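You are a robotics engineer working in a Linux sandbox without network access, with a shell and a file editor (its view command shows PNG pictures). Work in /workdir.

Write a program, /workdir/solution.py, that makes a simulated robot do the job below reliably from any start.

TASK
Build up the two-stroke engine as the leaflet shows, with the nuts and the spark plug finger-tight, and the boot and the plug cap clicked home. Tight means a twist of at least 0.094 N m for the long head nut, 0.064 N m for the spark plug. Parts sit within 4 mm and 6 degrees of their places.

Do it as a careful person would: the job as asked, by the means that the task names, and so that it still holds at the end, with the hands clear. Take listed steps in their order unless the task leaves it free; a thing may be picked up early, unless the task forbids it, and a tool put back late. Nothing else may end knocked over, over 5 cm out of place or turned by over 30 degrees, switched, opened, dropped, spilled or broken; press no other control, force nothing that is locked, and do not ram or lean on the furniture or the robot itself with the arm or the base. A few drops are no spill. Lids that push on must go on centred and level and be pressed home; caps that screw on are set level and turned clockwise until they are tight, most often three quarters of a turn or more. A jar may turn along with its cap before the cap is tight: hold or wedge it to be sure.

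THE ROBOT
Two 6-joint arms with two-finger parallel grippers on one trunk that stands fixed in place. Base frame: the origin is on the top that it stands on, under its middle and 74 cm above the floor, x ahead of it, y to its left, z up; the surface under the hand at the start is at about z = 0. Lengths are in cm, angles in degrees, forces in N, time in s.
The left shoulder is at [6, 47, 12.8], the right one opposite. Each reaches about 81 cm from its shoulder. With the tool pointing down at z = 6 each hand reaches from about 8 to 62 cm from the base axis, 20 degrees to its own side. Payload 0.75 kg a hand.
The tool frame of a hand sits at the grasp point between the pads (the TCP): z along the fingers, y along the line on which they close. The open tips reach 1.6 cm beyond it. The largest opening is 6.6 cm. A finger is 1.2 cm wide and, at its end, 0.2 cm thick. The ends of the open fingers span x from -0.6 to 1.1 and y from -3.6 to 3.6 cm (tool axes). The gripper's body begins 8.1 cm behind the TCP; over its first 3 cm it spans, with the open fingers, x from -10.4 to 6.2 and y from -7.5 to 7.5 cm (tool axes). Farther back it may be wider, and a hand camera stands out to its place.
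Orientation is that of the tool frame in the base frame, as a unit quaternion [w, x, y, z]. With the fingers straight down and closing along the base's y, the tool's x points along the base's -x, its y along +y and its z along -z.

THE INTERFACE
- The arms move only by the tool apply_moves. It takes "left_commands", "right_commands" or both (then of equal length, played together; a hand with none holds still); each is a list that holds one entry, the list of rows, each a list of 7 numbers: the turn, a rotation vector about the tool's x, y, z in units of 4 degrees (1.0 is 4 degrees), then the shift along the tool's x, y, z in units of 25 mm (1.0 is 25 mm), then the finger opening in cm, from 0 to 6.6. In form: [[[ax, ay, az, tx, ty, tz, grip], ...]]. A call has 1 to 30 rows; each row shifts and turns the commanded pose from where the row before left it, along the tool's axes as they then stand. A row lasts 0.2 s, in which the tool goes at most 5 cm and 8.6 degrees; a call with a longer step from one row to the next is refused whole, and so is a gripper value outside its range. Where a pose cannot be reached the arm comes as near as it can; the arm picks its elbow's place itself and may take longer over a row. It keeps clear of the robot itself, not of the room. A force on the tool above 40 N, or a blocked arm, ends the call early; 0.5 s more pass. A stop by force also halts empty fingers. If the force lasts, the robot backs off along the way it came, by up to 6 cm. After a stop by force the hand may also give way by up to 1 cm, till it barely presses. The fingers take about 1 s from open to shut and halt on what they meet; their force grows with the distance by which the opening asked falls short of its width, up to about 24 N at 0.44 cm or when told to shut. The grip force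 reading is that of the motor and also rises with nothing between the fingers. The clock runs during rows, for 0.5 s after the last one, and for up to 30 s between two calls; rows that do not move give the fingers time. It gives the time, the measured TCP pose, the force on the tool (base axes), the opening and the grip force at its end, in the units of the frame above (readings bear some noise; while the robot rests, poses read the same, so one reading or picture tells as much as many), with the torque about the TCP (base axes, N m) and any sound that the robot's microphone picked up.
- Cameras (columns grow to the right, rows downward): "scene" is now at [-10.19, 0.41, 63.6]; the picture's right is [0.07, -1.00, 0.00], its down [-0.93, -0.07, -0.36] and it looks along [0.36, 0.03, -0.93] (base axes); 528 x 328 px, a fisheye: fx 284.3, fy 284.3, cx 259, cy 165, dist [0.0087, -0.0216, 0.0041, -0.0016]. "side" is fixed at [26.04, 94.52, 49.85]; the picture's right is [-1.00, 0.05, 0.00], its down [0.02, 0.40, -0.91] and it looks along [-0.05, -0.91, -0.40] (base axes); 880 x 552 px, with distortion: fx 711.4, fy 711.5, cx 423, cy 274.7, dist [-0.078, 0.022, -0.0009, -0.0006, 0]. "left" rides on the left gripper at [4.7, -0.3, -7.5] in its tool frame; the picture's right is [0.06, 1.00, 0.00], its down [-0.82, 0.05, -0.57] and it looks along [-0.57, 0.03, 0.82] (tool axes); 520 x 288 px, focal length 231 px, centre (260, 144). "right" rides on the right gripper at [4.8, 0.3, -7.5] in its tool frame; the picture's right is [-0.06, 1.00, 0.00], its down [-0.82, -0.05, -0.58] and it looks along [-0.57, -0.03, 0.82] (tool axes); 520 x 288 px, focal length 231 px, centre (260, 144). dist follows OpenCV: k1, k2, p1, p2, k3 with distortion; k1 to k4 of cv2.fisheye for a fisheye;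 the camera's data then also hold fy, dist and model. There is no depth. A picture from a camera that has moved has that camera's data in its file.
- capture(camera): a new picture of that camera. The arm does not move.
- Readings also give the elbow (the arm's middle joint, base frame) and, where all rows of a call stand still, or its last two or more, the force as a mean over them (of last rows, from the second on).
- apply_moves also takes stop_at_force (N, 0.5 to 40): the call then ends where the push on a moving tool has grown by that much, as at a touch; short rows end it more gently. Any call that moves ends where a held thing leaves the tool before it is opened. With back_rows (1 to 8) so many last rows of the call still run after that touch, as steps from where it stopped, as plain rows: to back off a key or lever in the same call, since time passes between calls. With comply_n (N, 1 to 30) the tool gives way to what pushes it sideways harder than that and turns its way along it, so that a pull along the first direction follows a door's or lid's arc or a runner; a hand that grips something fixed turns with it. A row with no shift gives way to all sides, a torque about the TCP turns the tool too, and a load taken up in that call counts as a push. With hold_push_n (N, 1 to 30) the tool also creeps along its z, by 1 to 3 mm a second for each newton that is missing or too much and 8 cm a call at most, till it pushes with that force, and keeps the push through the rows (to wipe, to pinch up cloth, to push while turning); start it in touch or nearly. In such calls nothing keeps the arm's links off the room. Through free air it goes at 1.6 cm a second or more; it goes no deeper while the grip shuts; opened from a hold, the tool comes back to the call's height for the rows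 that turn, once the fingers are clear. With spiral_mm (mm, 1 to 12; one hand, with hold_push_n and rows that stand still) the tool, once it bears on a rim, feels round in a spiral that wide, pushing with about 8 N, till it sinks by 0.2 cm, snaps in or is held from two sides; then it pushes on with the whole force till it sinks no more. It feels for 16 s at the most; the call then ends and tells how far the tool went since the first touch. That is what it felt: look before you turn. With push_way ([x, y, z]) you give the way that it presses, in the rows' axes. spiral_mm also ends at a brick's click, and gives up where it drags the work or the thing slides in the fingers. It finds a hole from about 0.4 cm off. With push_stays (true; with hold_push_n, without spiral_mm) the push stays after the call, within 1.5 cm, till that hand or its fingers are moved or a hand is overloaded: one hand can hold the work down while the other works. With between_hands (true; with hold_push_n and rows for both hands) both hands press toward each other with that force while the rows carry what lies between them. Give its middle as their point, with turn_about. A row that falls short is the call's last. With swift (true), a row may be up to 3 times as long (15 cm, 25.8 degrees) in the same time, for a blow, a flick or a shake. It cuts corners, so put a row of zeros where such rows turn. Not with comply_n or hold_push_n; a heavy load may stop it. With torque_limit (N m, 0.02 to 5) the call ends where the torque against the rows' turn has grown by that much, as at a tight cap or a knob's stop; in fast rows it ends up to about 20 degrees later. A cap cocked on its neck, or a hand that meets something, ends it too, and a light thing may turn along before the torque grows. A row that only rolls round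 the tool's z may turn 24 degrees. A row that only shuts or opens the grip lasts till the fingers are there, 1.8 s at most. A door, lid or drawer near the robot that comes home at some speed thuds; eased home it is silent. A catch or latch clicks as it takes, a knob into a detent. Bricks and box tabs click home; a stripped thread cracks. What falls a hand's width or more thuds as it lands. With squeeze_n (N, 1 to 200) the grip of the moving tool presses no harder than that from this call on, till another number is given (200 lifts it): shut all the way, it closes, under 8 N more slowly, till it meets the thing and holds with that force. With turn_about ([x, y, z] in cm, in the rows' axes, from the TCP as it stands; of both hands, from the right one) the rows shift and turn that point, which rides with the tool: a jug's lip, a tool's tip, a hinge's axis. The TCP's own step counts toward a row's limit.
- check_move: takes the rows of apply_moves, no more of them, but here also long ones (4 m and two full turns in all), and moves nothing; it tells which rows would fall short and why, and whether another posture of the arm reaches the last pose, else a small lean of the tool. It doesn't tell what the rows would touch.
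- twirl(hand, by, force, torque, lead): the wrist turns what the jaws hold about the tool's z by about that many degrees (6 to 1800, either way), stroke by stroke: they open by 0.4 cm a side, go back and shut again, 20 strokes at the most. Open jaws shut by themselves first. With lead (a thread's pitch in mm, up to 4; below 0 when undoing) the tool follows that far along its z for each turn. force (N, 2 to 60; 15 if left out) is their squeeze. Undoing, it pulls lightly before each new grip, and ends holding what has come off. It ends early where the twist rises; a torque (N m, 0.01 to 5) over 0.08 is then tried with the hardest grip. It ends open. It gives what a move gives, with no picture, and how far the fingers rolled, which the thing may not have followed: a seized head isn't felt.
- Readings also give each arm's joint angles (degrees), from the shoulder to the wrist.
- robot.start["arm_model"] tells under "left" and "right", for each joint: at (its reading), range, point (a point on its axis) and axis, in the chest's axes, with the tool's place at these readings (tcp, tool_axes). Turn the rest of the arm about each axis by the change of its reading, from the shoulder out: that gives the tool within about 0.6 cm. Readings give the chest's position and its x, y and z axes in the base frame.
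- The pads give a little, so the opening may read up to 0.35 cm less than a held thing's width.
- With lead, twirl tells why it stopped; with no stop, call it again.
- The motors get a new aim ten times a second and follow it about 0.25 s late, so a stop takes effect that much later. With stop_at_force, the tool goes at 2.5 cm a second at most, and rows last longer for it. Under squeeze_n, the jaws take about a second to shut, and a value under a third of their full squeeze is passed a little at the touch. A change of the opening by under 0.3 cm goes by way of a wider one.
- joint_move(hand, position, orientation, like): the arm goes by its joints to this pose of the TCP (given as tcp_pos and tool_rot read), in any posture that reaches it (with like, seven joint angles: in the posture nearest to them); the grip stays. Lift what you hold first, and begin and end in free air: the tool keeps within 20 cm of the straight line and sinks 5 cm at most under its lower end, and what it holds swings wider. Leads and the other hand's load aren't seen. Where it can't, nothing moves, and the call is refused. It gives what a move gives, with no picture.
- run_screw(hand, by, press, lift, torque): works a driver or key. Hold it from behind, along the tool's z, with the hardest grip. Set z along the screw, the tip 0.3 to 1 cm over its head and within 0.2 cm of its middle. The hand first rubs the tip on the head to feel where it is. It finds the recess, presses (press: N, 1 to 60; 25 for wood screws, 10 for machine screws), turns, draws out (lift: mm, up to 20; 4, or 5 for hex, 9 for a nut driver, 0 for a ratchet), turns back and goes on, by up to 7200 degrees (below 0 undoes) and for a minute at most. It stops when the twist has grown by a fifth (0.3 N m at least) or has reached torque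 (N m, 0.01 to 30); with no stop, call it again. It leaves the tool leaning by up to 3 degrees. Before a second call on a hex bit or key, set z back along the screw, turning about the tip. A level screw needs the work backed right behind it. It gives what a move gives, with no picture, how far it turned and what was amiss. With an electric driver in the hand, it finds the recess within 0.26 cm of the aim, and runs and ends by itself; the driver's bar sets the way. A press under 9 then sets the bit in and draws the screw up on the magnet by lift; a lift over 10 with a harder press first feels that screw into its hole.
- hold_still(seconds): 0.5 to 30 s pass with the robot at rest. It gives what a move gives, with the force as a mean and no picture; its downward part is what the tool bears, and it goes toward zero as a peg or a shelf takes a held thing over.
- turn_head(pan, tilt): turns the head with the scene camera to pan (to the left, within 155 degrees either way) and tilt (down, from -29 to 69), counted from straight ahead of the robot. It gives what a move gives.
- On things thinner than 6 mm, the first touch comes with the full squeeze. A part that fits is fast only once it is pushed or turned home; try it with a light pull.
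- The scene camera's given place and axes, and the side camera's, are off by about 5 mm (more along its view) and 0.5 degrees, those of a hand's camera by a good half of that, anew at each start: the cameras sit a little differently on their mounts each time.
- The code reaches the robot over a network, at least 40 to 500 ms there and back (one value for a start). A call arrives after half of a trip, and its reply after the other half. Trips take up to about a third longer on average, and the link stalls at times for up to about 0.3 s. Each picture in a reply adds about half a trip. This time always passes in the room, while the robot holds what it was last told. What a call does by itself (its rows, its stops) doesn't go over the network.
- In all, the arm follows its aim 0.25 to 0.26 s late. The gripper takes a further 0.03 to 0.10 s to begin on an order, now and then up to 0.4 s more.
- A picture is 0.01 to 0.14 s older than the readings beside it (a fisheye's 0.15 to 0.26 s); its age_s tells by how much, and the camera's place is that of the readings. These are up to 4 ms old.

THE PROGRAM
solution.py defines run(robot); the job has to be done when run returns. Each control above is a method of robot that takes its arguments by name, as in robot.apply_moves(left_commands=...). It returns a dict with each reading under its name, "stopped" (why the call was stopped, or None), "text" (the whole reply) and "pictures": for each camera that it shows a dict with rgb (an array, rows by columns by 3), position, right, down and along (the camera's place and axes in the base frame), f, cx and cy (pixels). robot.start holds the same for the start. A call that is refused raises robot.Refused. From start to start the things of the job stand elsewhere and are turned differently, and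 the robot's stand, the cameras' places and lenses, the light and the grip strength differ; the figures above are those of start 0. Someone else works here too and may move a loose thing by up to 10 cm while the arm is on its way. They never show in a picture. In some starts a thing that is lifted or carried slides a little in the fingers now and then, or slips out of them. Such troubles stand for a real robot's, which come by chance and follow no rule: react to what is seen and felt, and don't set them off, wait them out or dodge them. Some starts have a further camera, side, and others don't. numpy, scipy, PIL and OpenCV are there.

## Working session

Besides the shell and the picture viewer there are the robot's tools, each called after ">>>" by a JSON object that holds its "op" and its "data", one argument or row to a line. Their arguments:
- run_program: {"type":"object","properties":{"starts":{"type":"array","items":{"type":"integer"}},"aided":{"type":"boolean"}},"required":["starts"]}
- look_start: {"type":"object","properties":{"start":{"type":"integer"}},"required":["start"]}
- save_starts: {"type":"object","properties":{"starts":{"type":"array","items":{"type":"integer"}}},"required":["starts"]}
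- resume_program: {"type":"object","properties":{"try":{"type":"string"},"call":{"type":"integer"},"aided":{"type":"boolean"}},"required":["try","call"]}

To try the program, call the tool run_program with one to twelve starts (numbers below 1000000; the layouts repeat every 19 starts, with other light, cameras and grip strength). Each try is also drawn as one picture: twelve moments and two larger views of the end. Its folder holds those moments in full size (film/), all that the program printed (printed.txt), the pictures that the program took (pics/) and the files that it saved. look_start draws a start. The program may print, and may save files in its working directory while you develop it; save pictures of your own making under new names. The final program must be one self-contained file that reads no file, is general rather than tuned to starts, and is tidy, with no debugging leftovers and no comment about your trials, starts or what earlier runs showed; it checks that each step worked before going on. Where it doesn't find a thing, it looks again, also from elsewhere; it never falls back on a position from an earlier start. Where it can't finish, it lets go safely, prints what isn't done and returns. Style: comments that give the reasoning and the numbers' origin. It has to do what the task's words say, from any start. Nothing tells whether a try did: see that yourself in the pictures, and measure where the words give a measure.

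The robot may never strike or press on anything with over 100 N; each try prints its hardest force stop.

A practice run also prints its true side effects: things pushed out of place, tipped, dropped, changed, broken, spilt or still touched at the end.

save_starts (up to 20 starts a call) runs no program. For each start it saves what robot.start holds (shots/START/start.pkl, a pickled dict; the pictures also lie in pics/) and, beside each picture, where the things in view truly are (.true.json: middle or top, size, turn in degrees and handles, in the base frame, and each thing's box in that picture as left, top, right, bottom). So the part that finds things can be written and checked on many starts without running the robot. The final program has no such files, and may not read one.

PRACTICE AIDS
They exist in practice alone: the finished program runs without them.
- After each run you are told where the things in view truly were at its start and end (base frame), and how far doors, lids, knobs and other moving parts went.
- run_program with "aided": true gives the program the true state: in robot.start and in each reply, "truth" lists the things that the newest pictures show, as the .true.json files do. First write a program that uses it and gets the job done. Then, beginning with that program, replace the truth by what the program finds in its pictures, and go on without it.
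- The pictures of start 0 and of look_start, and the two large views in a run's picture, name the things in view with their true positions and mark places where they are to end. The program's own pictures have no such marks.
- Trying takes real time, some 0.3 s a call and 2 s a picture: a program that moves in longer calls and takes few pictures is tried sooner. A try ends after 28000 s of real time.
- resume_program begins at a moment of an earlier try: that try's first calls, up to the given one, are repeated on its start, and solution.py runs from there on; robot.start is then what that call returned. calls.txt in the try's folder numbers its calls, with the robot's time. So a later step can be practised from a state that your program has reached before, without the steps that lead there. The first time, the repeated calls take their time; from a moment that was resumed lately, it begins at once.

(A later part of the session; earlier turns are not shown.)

```bash
cd /workdir; ls; wc -l src/*; cat dev/mk.sh; cat src/a_geometry.py src/e_arm.py
```

```text
__pycache__
dev
pics
runs
shots
solution.py
src
start0
   250 src/a_geometry.py
   219 src/b_vision.py
   167 src/c_things.py
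    97 src/d_belief.py
   240 src/e_arm.py
   303 src/f_scene.py
   117 src/g_finding.py
   317 src/h_parts.py
   311 src/i_hands.py
   277 src/j_mating.py
    92 src/k_run.py
  2390 total
#!/bin/bash
# mk.sh experiment.py : development build
cd /workdir; cat src/[a-z]_*.py dev/harness.py "$@" > solution.py; python -m py_compile solution.py && wc -l solution.py
import contextlib
import functools
import itertools
import re
from collections import Counter
from dataclasses import dataclass

import cv2
import numpy as np
from scipy.spatial import ConvexHull, cKDTree
from scipy.spatial.transform import Rotation


class Trouble(Exception):
    """A step did not work."""


# ======================================================================================
# Poses. A pose is a 4 x 4 matrix; lengths are in cm and angles in degrees throughout.
# ======================================================================================

X, Y, Z = np.eye(3)


def length(v):
    return np.sqrt(np.einsum("...i,...i", v, v))


def unit(v):
    return v / np.maximum(length(v), 1e-12)[..., None]


def turn(rotvec):
    """The rotation matrix of a rotation vector in degrees."""
    return cv2.Rodrigues(np.radians(np.asarray(rotvec, float)))[0]


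def rotvec(R):
    return np.degrees(Rotation.from_matrix(R[:3, :3]).as_rotvec())


def pose(p=(0, 0, 0), R=None):
    T = np.eye(4)
    T[:3, 3] = p
    if R is not None:
        T[:3, :3] = R
    return T


def inv(T):
    return pose(-T[:3, :3].T @ T[:3, 3], T[:3, :3].T)


def place(T, points):
    return np.asarray(points, float) @ T[:3, :3].T + T[:3, 3]


def nudged(T, d):
    """T shifted by d[:3] and turned about its own origin by d[3:], both in the outer axes."""
    return pose(T[:3, 3] + d[:3], turn(d[3:]) @ T[:3, :3])


def raised(T, height):
    return pose(height * Z) @ T


def spun(T, degrees):
    """T turned about its own z."""
    return T @ pose(R=turn(degrees * Z))


def bearing(v):
    """The direction of a vector seen from above, counter-clockwise from x."""
    return np.degrees(np.arctan2(v[1], v[0]))


def offset(T, T0):
    """The d for which nudged(T0, d) is T."""
    return np.r_[T[:3, 3] - T0[:3, 3], rotvec(T[:3, :3] @ T0[:3, :3].T)]


def angle(a, b):
    return np.degrees(np.arccos(np.clip(unit(a) @ unit(b), -1, 1)))


def swing(a, b):
    """The shortest rotation that takes the direction a to b."""
    return turn(unit(np.cross(a, b) + 1e-9 * X) * angle(a, b))


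# ======================================================================================
# Shapes. Every thing is a set of convex solids, some with bores along the thing's z.
# ======================================================================================

def thinned(points, spacing):
    """The first of the points in each cube of that size."""
    return points[np.sort(np.unique(np.floor(points / spacing), axis=0, return_index=True)[1])]


def through_box(low, high, eye, rays):
    """The numbers of the rays whose lines pass through a box."""
    inverse_rays = 1 / (np.ascontiguousarray(rays.T) + 1e-12)
    a, b = (low - eye)[:, None] * inverse_rays, (high - eye)[:, None] * inverse_rays
    return np.nonzero(np.minimum(a, b).max(0) <= np.maximum(a, b).min(0))[0]


class Solid:
    """The convex hull of some points. bores are (x, y, radius); paint names the colour."""

    def __init__(self, points, paint, bores=(), edged=True):
        self.hull = hull = ConvexHull(points)
        self.points = np.asarray(points, float)[hull.vertices]
        self.paint, self.bores, self.edged = paint, bores, edged
        self.planes = np.unique(hull.equations.round(5), axis=0)
        self.low, self.high = self.points.min(0), self.points.max(0)

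    def edges(self, step):
        """Rows of point, direction, the two faces' normals and length along every edge."""
        hull, rows = self.hull, []
        for i, j in itertools.product(range(len(hull.simplices)), range(3)):
            other = hull.neighbors[i, j]
            n1, n2 = hull.equations[i, :3], hull.equations[other, :3]
            if other < i or n1 @ n2 > 0.9999:
                continue
            a, b = hull.points[np.delete(hull.simplices[i], j)]
            count = int(np.ceil(length(b - a) / step))
            rows += [[*(a + (b - a) * (k + 0.5) / count), *unit(b - a), *n1, *n2, length(b - a) / count] for k in range(count)]
        for x, y, r in self.bores:
            count = max(16, int(2 * np.pi * r / step))
            for (z, n), a in itertools.product(((self.low[2], -1), (self.high[2], 1)),
                                               np.arange(count) * 2 * np.pi / count):
                c, s = np.cos(a), np.sin(a)
                rows.append([x + r * c, y + r * s, z, -s, c, 0, 0, 0, n, -c, -s, 0, 2 * np.pi * r / count])
        return np.array(rows)

    @functools.cache
    def skin(self, spacing):
        """Points all over the surface, at most about spacing apart, corners first."""
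        points = [self.points]
        for corners in self.hull.points[self.hull.simplices]:
            a, b, c = corners[np.argsort(-length(corners[[1, 2, 0]] - corners[[2, 0, 1]]))]
            u, v = np.meshgrid(*(np.linspace(0, 1, 2 + int(2 * length(p - a) / spacing)) for p in (b, c)))
            u, v = u[u + v < 1.001], v[u + v < 1.001]
            points.append(a + np.outer(u, b - a) + np.outer(v, c - a))
        return thinned(np.vstack(points), spacing)

    def entry(self, eye, rays):
        """How far along each ray, in units of its length, it enters the solid (inf: never)."""
        near, result = through_box(self.low, self.high, eye, rays), np.full(len(rays), np.inf)
        if not len(near):
            return result
        with np.errstate(divide="ignore", invalid="ignore"):
            slope = rays[near] @ self.planes[:, :3].T
            t = -(self.planes[:, :3] @ eye + self.planes[:, 3]) / slope
        enter = np.where(slope < 0, t, 0).max(1)
        leave = np.where(slope >= 0, t, np.inf).min(1)
        for x, y, r in self.bores:
            o, d = eye[:2] - (x, y), rays[near, :2]
            a, b = (d * d).sum(1) + 1e-12, d @ o
            root = np.sqrt(np.maximum(b * b - a * (o @ o - r * r), 0))
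            enter = np.where((enter > (-b - root) / a) & (enter < (root - b) / a), (root - b) / a, enter)
        result[near] = np.where(enter < leave, enter, np.inf)
        return result


def ring(r, sides=24, x=0, y=0, phase=0):
    a = np.arange(sides) * 2 * np.pi / sides + np.radians(phase)
    return np.c_[x + r * np.cos(a), y + r * np.sin(a)]


def prism(outline, z0, z1, paint, **more):
    return Solid([(x, y, z) for x, y in outline for z in (z0, z1)], paint, **more)


def box(x0, x1, y0, y1, z0, z1, paint, **more):
    return prism([(x0, y0), (x1, y0), (x1, y1), (x0, y1)], z0, z1, paint, **more)


def plate(width, length, corner, z0, z1, paint, **more):
    """A plate about the z axis, width along x and length along y, with round corners."""
    arc = ring(corner, 20)[:6] + (width / 2 - corner, length / 2 - corner)
    return prism([p * s for p in arc for s in ((1, 1), (1, -1), (-1, 1), (-1, -1))], z0, z1, paint, **more)


def lathe(profile, paint, at=(0, 0), sides=24, axis=2, phase=0, **more):
    """A turned solid from (radius, height) pairs; with axis 0 it lies along x, at (y, z)."""
    points = np.array([(x, y, h) for r, h in profile for x, y in ring(r, sides, *at, phase)])
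    return Solid(points if axis == 2 else points[:, [2, 0, 1]], paint, **more)


def rod(r, h0, h1, paint, at=(0, 0), **more):
    return lathe([(r, h0), (r, h1)], paint, at, **more)


class Shape:
    """Solids in one frame, with their edges sampled every step cm."""

    def __init__(self, solids, step=0.25):
        self.solids = solids
        parts = [s.edges(step) if s.edged else np.zeros((0, 13)) for s in solids]
        rows = np.vstack(parts)
        self.owner = np.repeat(np.arange(len(parts)), [len(p) for p in parts])
        self.edge, self.tangent, self.n1, self.n2 = (rows[:, i:i + 3] for i in (0, 3, 6, 9))
        self.length = rows[:, 12]
        # Faces that meet at over 37 degrees show a crease; flatter edges show only as an outline.
        self.crease = (self.n1 * self.n2).sum(1) < 0.8
        self.points = np.vstack([s.points for s in solids])
        self.low, self.high = self.points.min(0), self.points.max(0)
        self.middle, self.radius = (self.low + self.high) / 2, length(self.high - self.low) / 2
        self.slim = self.high[2] > 2.5 * self.high[0]

    @functools.cache
    def skin(self, spacing):
        return thinned(np.vstack([s.skin(spacing) for s in self.solids]), spacing)

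    @functools.cache
    def faces(self):
        """For each face on which the shape can lie still: its outward normal, and by how many
        degrees the shape may be tipped before it falls over."""
        volumes = [s.hull.volume for s in self.solids]
        mass = np.average([(s.low + s.high) / 2 for s in self.solids], 0, volumes)
        planes, faces = np.unique(ConvexHull(self.points).equations.round(4), axis=0), []
        for *normal, d in planes:
            height = -(mass @ normal + d)
            inward = -(planes[:, :3] @ (mass + height * np.array(normal)) + planes[:, 3])
            slant = length(np.cross(planes[:, :3], normal))
            tip = np.degrees(np.arctan2((inward[slant > 0.01] / slant[slant > 0.01]).min(), height))
            faces += [(unit(np.array(normal)), tip)] * bool(tip > 0)
        return sorted(faces, key=lambda face: -face[1])

    def tree(self):
        return cKDTree(self.skin(0.3))

    def holds(self, point):
        return any((s.planes[:, :3] @ point + s.planes[:, 3]).max() < 0.3 for s in self.solids)

    def facing(self, eye):
        """The numbers of the edge samples that can show from eye (in the shape's frame)."""
        a, b = ((eye - self.edge) * self.n1).sum(1) > 0, ((eye - self.edge) * self.n2).sum(1) > 0
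        return np.nonzero((a != b) | (self.crease & a))[0]

    def entry(self, eye, rays):
        """The distance to the first solid on each ray, and that solid's number."""
        depth, which = np.full(len(rays), np.inf), np.zeros(len(rays), int)
        near = through_box(self.low, self.high, eye, rays)
        if len(near):
            each = np.array([s.entry(eye, rays[near]) for s in self.solids])
            depth[near], which[near] = each.min(0), each.argmin(0)
        return depth, which


# ======================================================================================
# An arm. Its joints stick, so it is steered joint by joint, each aim leading by the friction.
# ======================================================================================

# From the arm's model: shoulder to elbow (set off by CROOK degrees), on to the wrist, on to the TCP.
UPPER_ARM, CROOK, FOREARM, HAND = 30.594, 11.31, 30.0, 20.0
# The joints' ranges, less a margin and less the stretched elbow and straight wrist.
JOINT_LOW, JOINT_HIGH = np.array([[-170, -99, 28, -168, 12, -169], [170, 66, 170, 168, 122, 169]])
DOWN = np.diag([-1.0, 1, -1])
WIDE = 6.6
PINCH = np.array([0.38, 0, 1.2])    # the middle of the pads' tips, in the tool's frame
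STIFFNESS = np.array([3.6, 3.6, 3.2, 0.45, 0.55, 0.31])    # N m for a degree that a joint trails its aim
JITTER = np.array([0.07, 0.09, 0.11, 0.13, 0.13, 0.1])    # degrees by which a joint's short move misses
# What a joint's aim must lead it by, in degrees: four shares of the arm's weight that the motors
# don't bear, six pulls that change with the posture, and six frictions. Each arm learns its own.
DRAG = np.r_[0.2, 0.55, 0.4, -0.08, np.zeros(6), 0.28, 0.45, 0.42, 0.15, 0.15, 0.28]
DRAG_SPREAD = np.r_[0.15, 0.2, 0.15, 0.08, np.full(6, 0.2), 0.08, 0.12, 0.12, 0.07, 0.07, 0.07]


def about(axis, degrees):
    """Rotation matrices about one axis for any number of angles."""
    K = np.cross(np.eye(3), axis)
    a = np.radians(degrees)[..., None, None]
    return np.eye(3) + np.sin(a) * K + (1 - np.cos(a)) * (K @ K)


def forward(shoulder, q):
    """The tool's poses and the elbow's places for joint angles q (..., 6)."""
    waist = about(Z, q[..., 0])
    elbow = shoulder + UPPER_ARM * (waist @ about(Y, q[..., 1] + CROOK))[..., 2]
    forearm = waist @ about(Y, q[..., 1] + q[..., 2])
    T = np.tile(np.eye(4), (*q.shape[:-1], 1, 1))
    T[..., :3, :3] = forearm @ about(Z, q[..., 3]) @ about(Y, q[..., 4]) @ about(Z, q[..., 5])
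    T[..., :3, 3] = elbow + FOREARM * forearm[..., 2] + HAND * T[..., :3, 2]
    return T, elbow


def corner(side, other, opposite):
    """The angle between two sides of a triangle."""
    return np.degrees(np.arccos(np.clip((side ** 2 + other ** 2 - opposite ** 2) / (2 * side * other), -1, 1)))


def inverse(shoulder, T):
    """Joint angles, elbow up, for the tool's poses T (..., 4, 4); out of reach it is stretched."""
    def arc(y, x):
        return np.degrees(np.arctan2(y, x))
    x, y, z = np.moveaxis(T[..., :3, 3] - HAND * T[..., :3, 2] - shoulder, -1, 0)
    reach, lean = np.sqrt(x * x + y * y + z * z), arc(np.hypot(x, y), z)
    upper, fore = lean - corner(UPPER_ARM, reach, FOREARM) - CROOK, lean + corner(FOREARM, reach, UPPER_ARM)
    M = np.swapaxes(about(Z, arc(y, x)) @ about(Y, fore), -1, -2) @ T[..., :3, :3]
    return np.stack([arc(y, x), upper, fore - upper, arc(M[..., 1, 2], M[..., 0, 2]),
                     arc(np.hypot(M[..., 0, 2], M[..., 1, 2]), M[..., 2, 2]), arc(M[..., 2, 1], -M[..., 2, 0])], -1)


def leeway(q):
    """Degrees to the nearest joint's limit; below zero the angles cannot be taken up."""
    return np.minimum(q - JOINT_LOW, JOINT_HIGH - q).min(-1)


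def down(newtons):
    return np.r_[-newtons * Z, 0, 0, 0]


def read_pose(reply, side):
    w, x, y, z = reply[side + "_tool_rot"]
    return pose(reply[side + "_tcp_pos"], Rotation.from_quat([x, y, z, w]).as_matrix())


class Arm:
    def __init__(self, robot, side, belief):
        self.robot, self.side, self.load = robot, side, None
        self.shoulder = np.array([6, 47 if side == "left" else -47, 12.8])
        self.parking = pose((24, self.shoulder[1], 31), DOWN)    # above everything, out of the other's way
        # The true hand is off its readings by a constant error in each joint, a shift of the
        # base, and a small rest that changes with the posture. The camera sits a little off, too.
        self.errors = Unknown(belief, np.zeros(6), 1.8 ** 2 * np.eye(6))
        self.base = Unknown(belief, np.eye(4), spread(0.25, 0.03))
        self.rest = Unknown(belief, np.zeros(6), spread(0.05, 0.12))
        self.lens = View(robot.start["pictures"][side])
        self.mount = Unknown(belief, inv(read_pose(robot.start, side)) @ self.lens.T, spread(0.3, 0.35))
        self.unknowns = [self.errors, self.base, self.rest, self.mount]
        self.drag, self.drag_doubt = DRAG.copy(), np.diag(DRAG_SPREAD ** 2)
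        self.q, self.grip, self.barred = None, WIDE, []    # barred: aims that the robot would not take up
        self.note(robot.start)
        self.aim, self.adrift = self.q, True

    def note(self, reply):
        """Take the joint angles from a reply; the TCP's reading is the finer one and trims them."""
        self.reply, self.width = reply, reply[self.side + "_grip_width"]
        heard = re.findall(r"\b(snap|pop)\b", reply["text"].partition("heard:")[2]) if self.load else ()
        for sound in heard:
            self.load.clicked = sound == "snap"
        q = np.delete(reply[self.side + "_joint angles"], 2)
        if self.side == "left":
            q = q * (-1, 1, 1, -1, 1, -1)
        T = forward(self.shoulder, q)[0]
        weights = 1 / np.array([0.015] * 3 + [0.06] * 3)
        J, gap = self.jacobian(q, np.zeros(3)) * weights[:, None], offset(read_pose(reply, self.side), T) * weights
        q = q + np.linalg.solve(J.T @ J + np.eye(6) / 0.04 ** 2, J.T @ gap)
        if self.q is not None:
            keep = np.exp(-length(q - self.q) / 25)
            self.rest.value = self.rest.value * keep
            self.rest.loosen((1 - keep ** 2) * spread(0.05, 0.12), keep)
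            keep = np.r_[np.ones(4), np.full(6, 0.99 * keep ** 0.4), np.ones(6)]
            self.drag = self.drag * keep
            self.drag_doubt = self.drag_doubt * np.outer(keep, keep) + np.diag((1 - keep ** 2) * DRAG_SPREAD ** 2)
        self.q = q

    def jacobian(self, q, point):
        """The nudge of a point of the tool for one degree of each joint."""
        T = forward(self.shoulder, q + np.vstack([np.zeros(6), 1e-4 * np.eye(6)]))[0] @ pose(point)
        return np.array([slight(moved, T[0]) for moved in T[1:]]).T / 1e-4

    def tool(self):
        """The true pose of the tool, as far as it is known."""
        return nudged(self.base.value @ forward(self.shoulder, self.q + self.errors.value)[0], self.rest.value)

    def camera(self):
        return self.tool() @ self.mount.value

    def joints(self, T):
        """The readings at which the tool truly has the pose or poses T."""
        T = np.array(T)
        T[..., :3, 3] -= self.rest.value[:3]
        T[..., :3, :3] = turn(-self.rest.value[3:]) @ T[..., :3, :3]
        return inverse(self.shoulder, inv(self.base.value) @ T) - self.errors.value

    def within_reach(self, T):
        """The pose or poses T, tipped about the pinch toward the shoulder as far as the elbow needs."""
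        reach = (UPPER_ARM + FOREARM) * np.cos(np.radians(JOINT_LOW[2] + 4 + self.errors.value[2] - CROOK) / 2)
        T, away = T @ pose(PINCH), T[..., :3, 3] - place(self.base.value, self.shoulder)
        now = corner(1, 1, length(unit(away) - T[..., :3, 2]))
        tips = np.maximum(now - corner(length(away), HAND, reach), 0)[..., None] * unit(np.cross(T[..., :3, 2], away))
        T[..., :3, :3] = Rotation.from_rotvec(tips, degrees=True).as_matrix() @ T[..., :3, :3]
        return T @ pose(-PINCH)

    def send(self, aims, **options):
        """Play one row for each aim, more where a step is too long. False if a torque limit ended it."""
        rows, longest = [], np.array([4.6, 8]) * (3 if options.get("swift") else 1)
        for aim in aims:
            for parts in itertools.count(1):
                T = forward(self.shoulder, np.linspace(self.aim, aim, parts + 1))[0]
                steps = [(step[:3, 3], rotvec(step)) for step in np.linalg.inv(T[:-1]) @ T[1:]]
                if (length(steps) < longest).all():
                    break
            rows += [[*map(float, spin / 4), *map(float, shift / 2.5), float(self.grip)] for shift, spin in steps]
            self.aim = aim
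        for i in range(0, len(rows), 30):
            reply = self.robot.apply_moves(**{self.side + "_commands": [rows[i:i + 30]]}, **options)
            self.note(reply)
            if reply["stopped"] or "short by" in reply["text"]:
                # The robot has put its aim somewhere near the hand, we don't know just where.
                self.aim, self.adrift = self.q, True
                if "torque_limit" in options and "torque" in str(reply["stopped"]):
                    return False
                self.barred += [aims[-1]] * ("short by" in reply["text"])
                raise Trouble(f"the {self.side} arm stopped: {reply['stopped'] or 'out of reach'}")
        return True

    def sync(self):
        """In free air, a joint move to where the hand is makes its aim known again."""
        aim = self.q + self.lead(self.q)
        T = forward(self.shoulder, aim)[0]
        x, y, z, w = Rotation.from_matrix(T[:3, :3]).as_quat().tolist()
        try:
            self.note(self.robot.joint_move(hand=self.side, position=T[:3, 3].tolist(), orientation=[w, x, y, z],
                                            like=list(self.reply[self.side + "_joint angles"])))
        except self.robot.Refused:
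            return    # too near something; the next occasion will do
        self.aim, self.adrift = aim, False

    def drag_terms(self, q, way):
        """The factors of the drag's entries for each joint, at q and moving that way (-1, 0 or 1)."""
        T, elbow = forward(self.shoulder, q + np.vstack([np.zeros(6), 1e-3 * np.eye(6)]))
        heights = np.c_[elbow[:, 2] / 30, (T[:, 2, 3] - HAND * T[:, 2, 2]) / 30, T[:, 2, 2], T[:, 2, 0]]
        levers = (heights[1:] - heights[0]) / np.radians(1e-3)
        levers[:3, 2:] *= STIFFNESS[4] / STIFFNESS[1]
        return np.c_[levers, np.eye(6), np.diag(way)]

    def lead(self, q, way=np.zeros(6), push=np.zeros(6)):
        """How far the aims must lead q for the hand to bear its load and give a push (N and N m)."""
        wrench = np.r_[(push[:3] + (self.load.weight if self.load else 0) * Z) * np.degrees(0.01), push[3:]]
        return self.drag_terms(q, way) @ self.drag + wrench @ self.jacobian(q, PINCH) / STIFFNESS

    def follow(self, path, push=None, **options):
        """Take the joints through path, a row for each entry, and end with no lead for friction
        left, so that they do not creep on. With no push it is free air, where a miss teaches the drag."""
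        steps = np.diff(path, axis=0, prepend=[self.q])
        if np.abs(steps).max() > 35:
            raise Trouble(f"the {self.side} wrist would have to flip")
        ways = np.sign(steps) * (np.abs(steps) > 0.003)
        wrench = np.zeros(6) if push is None else np.asarray(push, float)
        aims = [q + self.lead(q, way, wrench) for q, way in zip(path, ways)]
        done = self.send([*aims, aims[-1], path[-1] + self.lead(path[-1], push=wrench)], **options)
        if done and push is None:
            moved = ways[-1] != 0
            A, miss = self.drag_terms(self.q, ways[-1])[moved], (aims[-1] - self.q - self.lead(self.q, ways[-1]))[moved]
            gain = self.drag_doubt @ A.T @ np.linalg.inv(A @ self.drag_doubt @ A.T + 0.15 ** 2 * np.eye(len(A)))
            self.drag, self.drag_doubt = self.drag + gain @ np.clip(miss, -0.7, 0.7), self.drag_doubt - gain @ A @ self.drag_doubt
        return done

    def line(self, T, speed=1.0, **options):
        """Move the tool straight to T by speed cm a row, slowing at the end."""
        here = self.tool()
        d = offset(T, here)
        count = 1 + int(1.5 * max(length(d[:3]), length(d[3:]) / 4) / speed)
        shares = np.sin(np.linspace(0, np.pi / 2, count + 1)[1:])
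        return self.follow(self.joints(many_nudged(here, np.outer(shares, d))), **options)

    def gap(self, T, point):
        return offset(T @ pose(point), self.tool() @ pose(point))

    def step(self, T, point, tolerance, **options):
        """Move a point of the tool, and its axes, toward where they are in T. tolerance holds six
        lengths and angles that count alike. Every joint that moves ends a little off, so only those
        move that are expected to do more good than harm. False if there are none."""
        gap = self.gap(T, point) / tolerance
        J = self.jacobian(self.q + self.errors.value, point) / np.array(tolerance)[:, None]
        best, change = gap @ gap - 0.5, None
        for chosen in list(itertools.product((0, 1), repeat=6))[1:]:
            turns = np.linalg.lstsq(J * chosen, gap, rcond=None)[0]
            loss = ((gap - J @ turns) ** 2).sum() + ((JITTER * J * chosen) ** 2).sum()
            if loss < best and np.abs(turns).max() < 10:
                best, change = loss, turns * chosen
        return change is not None and self.follow([self.q + 0.6 * change, self.q + change], **options)

    def settle(self, T, point, tolerance, tries=6):
        """Take steps till the point is within tolerance or none would help. If two steps leave it
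        2 mm too high, something is in the way. Returns the gap left."""
        for steps in range(tries):
            gap = self.gap(T, point)
            if np.abs(gap / tolerance).max() < 1 or steps > 1 and gap[2] < -0.2 or not self.step(T, point, tolerance):
                break
        return self.gap(T, point)

    def jaws(self, opening, **options):
        self.grip = float(np.clip(opening, 0, WIDE))
        return self.send([self.aim] * 2, **options)
```

```bash
cd /workdir; cat src/f_scene.py
```

```text
# ======================================================================================
# The scene: looking at the things, and moving a hand among them without touching any.
# ======================================================================================

def hand_points():
    """Points on the gripper and a finger, each with the radius that covers the gaps between them."""
    def cover(solid, spacing, radius):
        points = solid.skin(spacing)
        return np.c_[points, np.full(len(points), radius)]
    body = [box(-1.8, 2.1, -7.6, 7.6, -10.3, -7.9, "grey"), box(-3.6, 3.2, -2.3, 2.3, -14, -9, "grey"),
            box(-11, -4, -2.7, 2.7, -14, -11.5, "grey"), box(-9.6, -7, -2.7, 2.7, -11.5, -9.9, "grey"),
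            box(-3, 3, -3, 3, -22, -14, "grey")]
    body = [cover(solid, 1.6, 0.8) for solid in body] + [cover(box(2.5, 6.1, -0.9, 0.9, -9.2, -7.2, "grey"), 0.7, 0.3)]
    fine, coarse = cover(FINGERS[1].solids[0], 0.3, 0.1), cover(FINGERS[1].solids[0], 0.8, 0.3)
    return np.vstack(body), np.vstack([fine[fine[:, 2] > -0.2], coarse[coarse[:, 2] <= -0.2],
                                       cover(box(-2.5, 2.5, 0.6, 2.7, -7.5, -4.2, "grey"), 1.1, 0.5)])


BODY_POINTS, FINGER_POINTS = hand_points()


def hand_at(opening):
    finger = FINGER_POINTS + (0, opening / 2, 0, 0)
    return np.vstack([BODY_POINTS, finger, finger * (1, -1, 1, 1)])


HAND_CORNERS = hand_at(2)[ConvexHull(hand_at(2)[:, :3]).vertices]

# The robot's own fixed parts: the head's mast on its foot, and each arm's base with its box behind.
MAST = Shape([rod(5.3, 0, 7, "grey", edged=False), Solid([(x - 0.16 * z, y, z) for z in (5, 50) for x, y in ring(3)], "grey")], 5)
ARM_BASE = Shape([rod(11.4, 0, 1.5, "grey", sides=8, phase=22.5), rod(7, 0, 8, "grey"), rod(5, 8, 15, "grey"), box(-20, 0, -4.5, 4.5, 0, 5, "grey")], 5)


class Room:
    """The obstacles for one arm at one moment, leaving out some things and, if alone, the other arm."""

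    def __init__(self, scene, arm, without=(), alone=False):
        self.arm, self.bench, self.rng = arm, inv(scene.bench.T), scene.rng
        other = scene.other(arm)
        clouds = [place(t.T, t.shape.skin(0.8 if t.shape is LEAFLET else 0.3)) for t in scene.things
                  if t not in (scene.bench, arm.load, *without)]
        wood = BENCH.skin(0.3)
        clouds += [place(scene.bench.T, wood[wood[:, 2] > 1]), MAST.skin(1.0)]
        clouds += [ARM_BASE.skin(1.0) + a.shoulder * (1, 1, 0) for a in (arm, other)]
        self.tree = cKDTree(np.vstack(clouds))
        self.other = cKDTree(self.points(other, other.q[None], other.width, None)[0][0] + 1000 * alone * Z)

    @staticmethod
    def points(arm, q, opening, load):
        """Points on the forearm, the hand and what it holds (a shape and its pose), with their radii."""
        local = hand_at(opening)
        if load:
            skin = place(load[1], load[0].skin(0.7))
            local = np.vstack([local, np.c_[skin, np.full(len(skin), 0.2)]])
        T, elbow = forward(arm.shoulder, q + arm.errors.value)
        wrist = T[:, :3, 3] - HAND * T[:, :3, 2]
        forearm = elbow[:, None] + (wrist - elbow)[:, None] * np.linspace(0, 1, 13)[:, None]
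        points = np.concatenate([local[:, :3] @ np.swapaxes(T[:, :3, :3], 1, 2) + T[:, None, :3, 3], forearm], 1)
        return place(arm.base.value, points), np.r_[local[:, 3], np.full(13, 3.8)]

    def clearance(self, q, opening, load=None, enough=2.5, higher=0, slim=1):
        """The gap between the arm and everything else at each of the joint angles q (n, 6),
        with the table taken to be so much higher, and the points' radii scaled by slim."""
        points, radii = self.points(self.arm, q, opening, load)
        gap = np.empty(points.shape[:2])
        for part, radius in ((slice(None, -13), 0.8), (slice(-13, None), 3.8)):
            gap[:, part] = self.tree.query(points[:, part], distance_upper_bound=enough + radius)[0]
        on_bench = place(self.bench, points)
        beside = np.maximum(np.maximum(MAT_LOW - on_bench, on_bench - MAT_HIGH)[..., :2].max(-1), 0)
        over_mat = on_bench[..., 2] - MAT_HIGH[2]
        floor = np.minimum(on_bench[..., 2] - np.reshape(higher, (-1, 1)),
                           np.where(beside > 0, np.hypot(beside, np.maximum(over_mat, 0)), over_mat))
        # Walls and doors may stand close beside and behind the robot, so it keeps over its table.
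        walls = np.minimum(66 - np.abs(points[..., 1]), points[..., 0] + 22)
        # The robot itself keeps a hand about 8 cm off its own shoulder and the column below.
        column = points - self.arm.shoulder
        column[..., 2] = np.maximum(column[..., 2], 0)
        column = np.where(radii < 1, length(column) - 8.2, np.inf)
        gap = (np.min([gap, floor, walls, column], 0) - np.where(radii < 1, slim, 1) * radii).min(1)
        gap = np.min([gap] + [travel(q, aim) - 4 for aim in self.arm.barred], 0)
        return np.minimum(np.minimum(gap, enough), self.other.query(points[:, ::5], distance_upper_bound=11)[0].min(1) - 8)

    def route(self, goal, margin):
        """Corners of a way in joint space to goal that keeps the margin, or None. Near its two
        ends it may come as close as they are. It tries straight, then over the top, then at random."""
        arm, rng = self.arm, self.rng
        load = arm.load and (arm.load.shape, arm.load.value)
        ends, opening = np.array([arm.q, goal]), max(arm.width, arm.grip)
        gaps = self.clearance(ends, opening, load, margin)

        def free(a, b):
            q = np.linspace(a, b, 2 + int(travel(a, b) / max(margin, 1.5)))
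            away = np.maximum(travel(q[:, None], ends) - 7, 0)
            need = np.minimum(margin, (gaps - 0.25 + 0.2 * away).min(1))
            # On the way it stays over the tallest part, since parts may not be where they were seen.
            higher = np.minimum(0.5 * away.min(1), 7)
            return all((self.clearance(q[i::4], opening, load, margin, higher[i::4]) >= need[i::4]).all()
                       for i in range(min(4, len(q))))

        def lifted(q, height):
            higher = inverse(arm.shoulder, raised(forward(arm.shoulder, q)[0], height))
            return higher if leeway(higher) > 0 else np.clip(q - (0, 1.3 * height, 0, 0, 0, 0), JOINT_LOW, JOINT_HIGH)

        def shortened(way):
            if len(way) < 3:
                return way
            last = next(i for i in range(len(way) - 1, 0, -1) if i == 1 or free(way[0], way[i]))
            return way[:1] + shortened(way[last:])
        if free(*ends):
            return list(ends)
        trees = [[[q]] for q in ends]
        for attempt in range(400):
            mine, theirs = trees[attempt % 2], trees[1 - attempt % 2]
            if attempt < 8:
                way, target = mine[-1], lifted(mine[0][0], 5 + 6 * (attempt // 2))
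            else:
                target = ends[0] + rng.random() * (ends[1] - ends[0]) + rng.normal(size=6) * (20, 25, 25, 20, 20, 25) - (0, 15, 0, 0, 0, 0)
                target = np.clip(target, JOINT_LOW, JOINT_HIGH)
                way = min(mine, key=lambda w: travel(w[-1], target))
                target = way[-1] + (target - way[-1]) * min(1, 30 / travel(way[-1], target))
            if free(way[-1], target):
                mine.append(way + [target])
                for meeting in sorted(theirs, key=lambda w: travel(w[-1], target))[:3]:
                    if free(target, meeting[-1]):
                        whole = mine[-1] + meeting[::-1]
                        return shortened(whole[::-1] if attempt % 2 else whole)
        return None


def travel(a, b):
    """About how many cm the hand moves between two sets of joint angles."""
    return length((a - b) * (0.9, 0.9, 0.7, 0.4, 0.45, 0.22))


def slack_in_fingers(part):
    """The covariance of how a held part may have moved since it was last seen: it slides downward between
    the pads, swings about them, and rolls if it is round. The pick itself may have shifted it any way."""
    downward, fresh = part.hand.tool()[2, :3] * (1, 0, 1), part.hung is None
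    before, part.hung = downward if fresh else part.hung, downward
    slack = np.diag([0.2, 0.02, 0.2, 0.7, 6, 1] if fresh else [0.05, 0.02, 0.05, 0.7, 4, 1]) ** 2
    slack[:3, :3] += 0.45 ** 2 * (np.outer(downward, downward) + np.outer(before, before)) / 2
    slack = pivoted(slack, PINCH - part.value[:3, 3])
    slack[3:, 3:] += np.outer(*[part.value[:3, 2]] * 2) * 10 ** 2 * (len(KINDS[part.name].turns) > 2)
    return slack


class Scene:
    def __init__(self, robot):
        self.robot, self.belief, self.things, self.rng = robot, Belief(), [], np.random.default_rng(0)
        self.arms = [Arm(robot, side, self.belief) for side in ("left", "right")]
        self.head = Unknown(self.belief, np.eye(4), spread(0.6, 0.5))    # the scene camera
        self.seeming = Unknown(self.belief, np.zeros(6), spread(0, 0))    # how far off a thing only looks
        self.bench = self.crankcase = None
        self.margin = 5.0    # cm that the arms keep off things; less once they are calibrated
        self.mishaps = 0     # in the present step

    def other(self, arm):
        return self.arms[arm is self.arms[0]]

    def add(self, name, shape, T, covariance):
        self.things.append(Thing(self.belief, name, shape, T, covariance))
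        return self.things[-1]

    def floor(self, points):
        """The height of the mat or the table under the points."""
        p = place(inv(self.bench.T), points)[..., :2]
        return self.bench.T[2, 3] + MAT_HIGH[2] * ((p > MAT_LOW[:2]) & (p < MAT_HIGH[:2])).all(-1)

    def move(self, arm, goal, speed=4.5):
        """Take the arm round the obstacles to the joint angles goal, by up to speed cm a row."""
        if arm.adrift:
            arm.sync()
        room = Room(self, arm)
        way = leeway(goal) > -3 and (room.route(goal, self.margin) or room.route(goal, 0.6 * self.margin))
        if not way:
            raise Trouble(f"the {arm.side} arm finds no way")
        path = []
        for a, b in zip(way, way[1:]):
            # Speed up and slow down within about three rows.
            count = 3 + int(max(travel(a, b) / speed, np.abs(a - b).max() / (4 * speed)))
            pace = np.minimum(np.minimum(np.arange(count), np.arange(count)[::-1]) + 0.5, 2.5).cumsum()
            path += list(a + np.outer(pace / pace[-1], b - a))
        arm.follow(path, swift=True)

    def parked(self, arm):
        return travel(arm.q, arm.joints(arm.parking)) < 8

    def park(self, arm):
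        if not self.parked(arm):
            self.move(arm, arm.joints(arm.parking))

    def go(self, arm, T, speed=4.5):
        """Take the tool to the pose T. One arm works at a time, so the other is parked first."""
        self.park(self.other(arm))
        self.move(arm, arm.joints(T), speed)

    def try_look(self, arm, T, wanted=None, fingers=False):
        """Go to T with open jaws and look. None if the arm does not get there: another place may do."""
        try:
            arm.grip = WIDE
            self.go(arm, T)
        except Trouble as trouble:
            print(f"looking round: {trouble}")
            mishap(trouble)
            return None
        return self.look(arm, wanted, fingers)

    def overview(self):
        """A picture from the head, whose camera is off by about 5 mm and half a degree."""
        view = View(self.robot.capture(camera="scene")["pictures"]["scene"])
        self.head.reset(view.T, spread(0.6, 0.5))
        return view

    def look(self, arm, wanted=None, fingers=False):
        """Take a picture with the hand's camera and learn from the known things in it.
        Returns the view, whose scores tell how well each thing was borne out."""
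        view = View(self.robot.capture(camera=arm.side)["pictures"][arm.side])
        self.study(view, arm, wanted, fingers)
        return view

    def study(self, view, arm, wanted=None, fingers=False):
        """Fit the held part, the biggest things in the view, and those wanted; arm None is the head.
        wanted gives for each thing the covariance of how it may have moved."""
        camera, errors = (arm.camera, arm.unknowns) if arm else (lambda: self.head.value, [self.head])
        held, slack = [arm.load] if arm and arm.load else [], dict(wanted or {})
        slack.update({thing: slack_in_fingers(thing) for thing in held})

        def jaw(side):
            return inv(arm.mount.value) @ pose((0, side * arm.width / 2, 0))

        def seen(thing):
            return inv(arm.mount.value) @ thing.value if thing in held else inv(camera()) @ thing.T

        def size(thing):
            middle = place(seen(thing), thing.shape.middle)
            return thing.shape.radius / length(middle) * view.inside(view.project(middle), -60)

        def hiding(thing):
            return ([(FINGERS[side], jaw(side)) for side in FINGERS if arm]
                    + [(t.shape, seen(t)) for t in self.things if t is not thing])
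        for side in FINGERS if fingers else ():
            self.measure(view, FINGERS[side], lambda: jaw(side), [arm.mount], [])
        # Big, well-known things come first: they fix the camera for the small ones.
        rest = sorted((t for t in self.things if t not in (self.crankcase, self.bench, *slack)), key=size)
        landmarks = [self.crankcase, self.bench] + [t for t in rest[::-1][:4] if size(t) > 0.03]
        for thing in dict.fromkeys([*held, *landmarks, *slack]):
            thing.loosen(spread(0.005, 0.01) * (thing is not self.bench))
            unknowns = [thing, arm.mount] if thing in held else [thing, *errors]
            view.scores[thing] = self.measure(view, thing.shape, lambda: seen(thing), unknowns, hiding(thing), slack.get(thing))
        view.T = camera()
        view.on_bench = inv(self.bench.T) @ view.T
        view.fingers = [(FINGERS[side], jaw(side)) for side in FINGERS if arm]

    def measure(self, view, shape, seen, unknowns, others, slack=None):
        """Fit a shape whose pose in the camera's frame is seen(), and learn from it. Returns the share
        of its outline that was found. With slack, the first unknown is also taken to have jumped,
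        and that is believed if it fits clearly better: the farther the jump, the more clearly."""
        def chain():
            return nudged(seen(), self.seeming.value)
        # Blur and glints shift an outline by up to a pixel, so a small thing's size tells little of its distance.
        line = np.r_[place(seen(), shape.middle), 0, 0, 0]
        line *= 0.8 * length(line) / (view.f[0] * shape.radius) * (shape.radius < SMALL)
        self.seeming.reset(np.zeros(6), np.outer(line, line))
        unknowns = [*unknowns, self.seeming]
        score, d, H, _ = self.fit(view, shape, chain, unknowns, others, 20)
        if slack is not None:
            before = self.belief.covariance.copy()
            unknowns[0].loosen(slack)
            *jumped, surprise = self.fit(view, shape, chain, unknowns, others, 0)
            if jumped[0] - 0.012 * surprise > max(score + 0.04, 0.25):
                say('    jumped',unknowns[0].name,round(score,2),round(jumped[0],2),round(surprise),jumped[1])
                score, d, H = jumped
            else:
                self.belief.covariance = before
        if score > 0.25:
            self.belief.learn(chain, unknowns, d, H)
        return score

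    def fit(self, view, shape, chain, unknowns, others, caution):
        """The score, nudge, information and chi squared of the best fit within the present doubt. Short
        outlines match by chance: it takes 25 pixels, and caution pixels for each pixel of doubt."""
        outline = Outline(view, shape, chain(), others, 800)
        if outline.weight.sum() < 25:
            return 0.0, None, None, 0
        T, _, covariance = self.belief.linear(chain, unknowns)
        information = np.linalg.inv(covariance)
        J = outline.misfit(T, 1)[2]
        doubt = np.sqrt(np.average(((J @ covariance) * J).sum(1), weights=outline.weight))
        if outline.weight.sum() < caution * doubt:
            return 0.0, None, None, 0
        starts = [np.zeros(6)]
        if doubt > 1:
            rough = Outline(view, shape, T, others, 150)
            starts += list(search(lambda d, blur: rough.score(many_nudged(T, d), blur), covariance,
                                  1200 if doubt < 5 else 3000, 3))
        fits = [refine(outline, T, d, information, (2.5, 2, 1.5)) for d in starts]
        d, H = max(fits, key=lambda fit: outline.score(nudged(T, fit[0])) - 0.004 * fit[0] @ information @ fit[0])
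        if doubt > 1:
            outline = Outline(view, shape, nudged(T, d), others, 800)
            d, H = refine(outline, T, d, information, (2, 1.5, 1.5))
        return float(outline.score(nudged(T, d))), d, H, d @ information @ d
```

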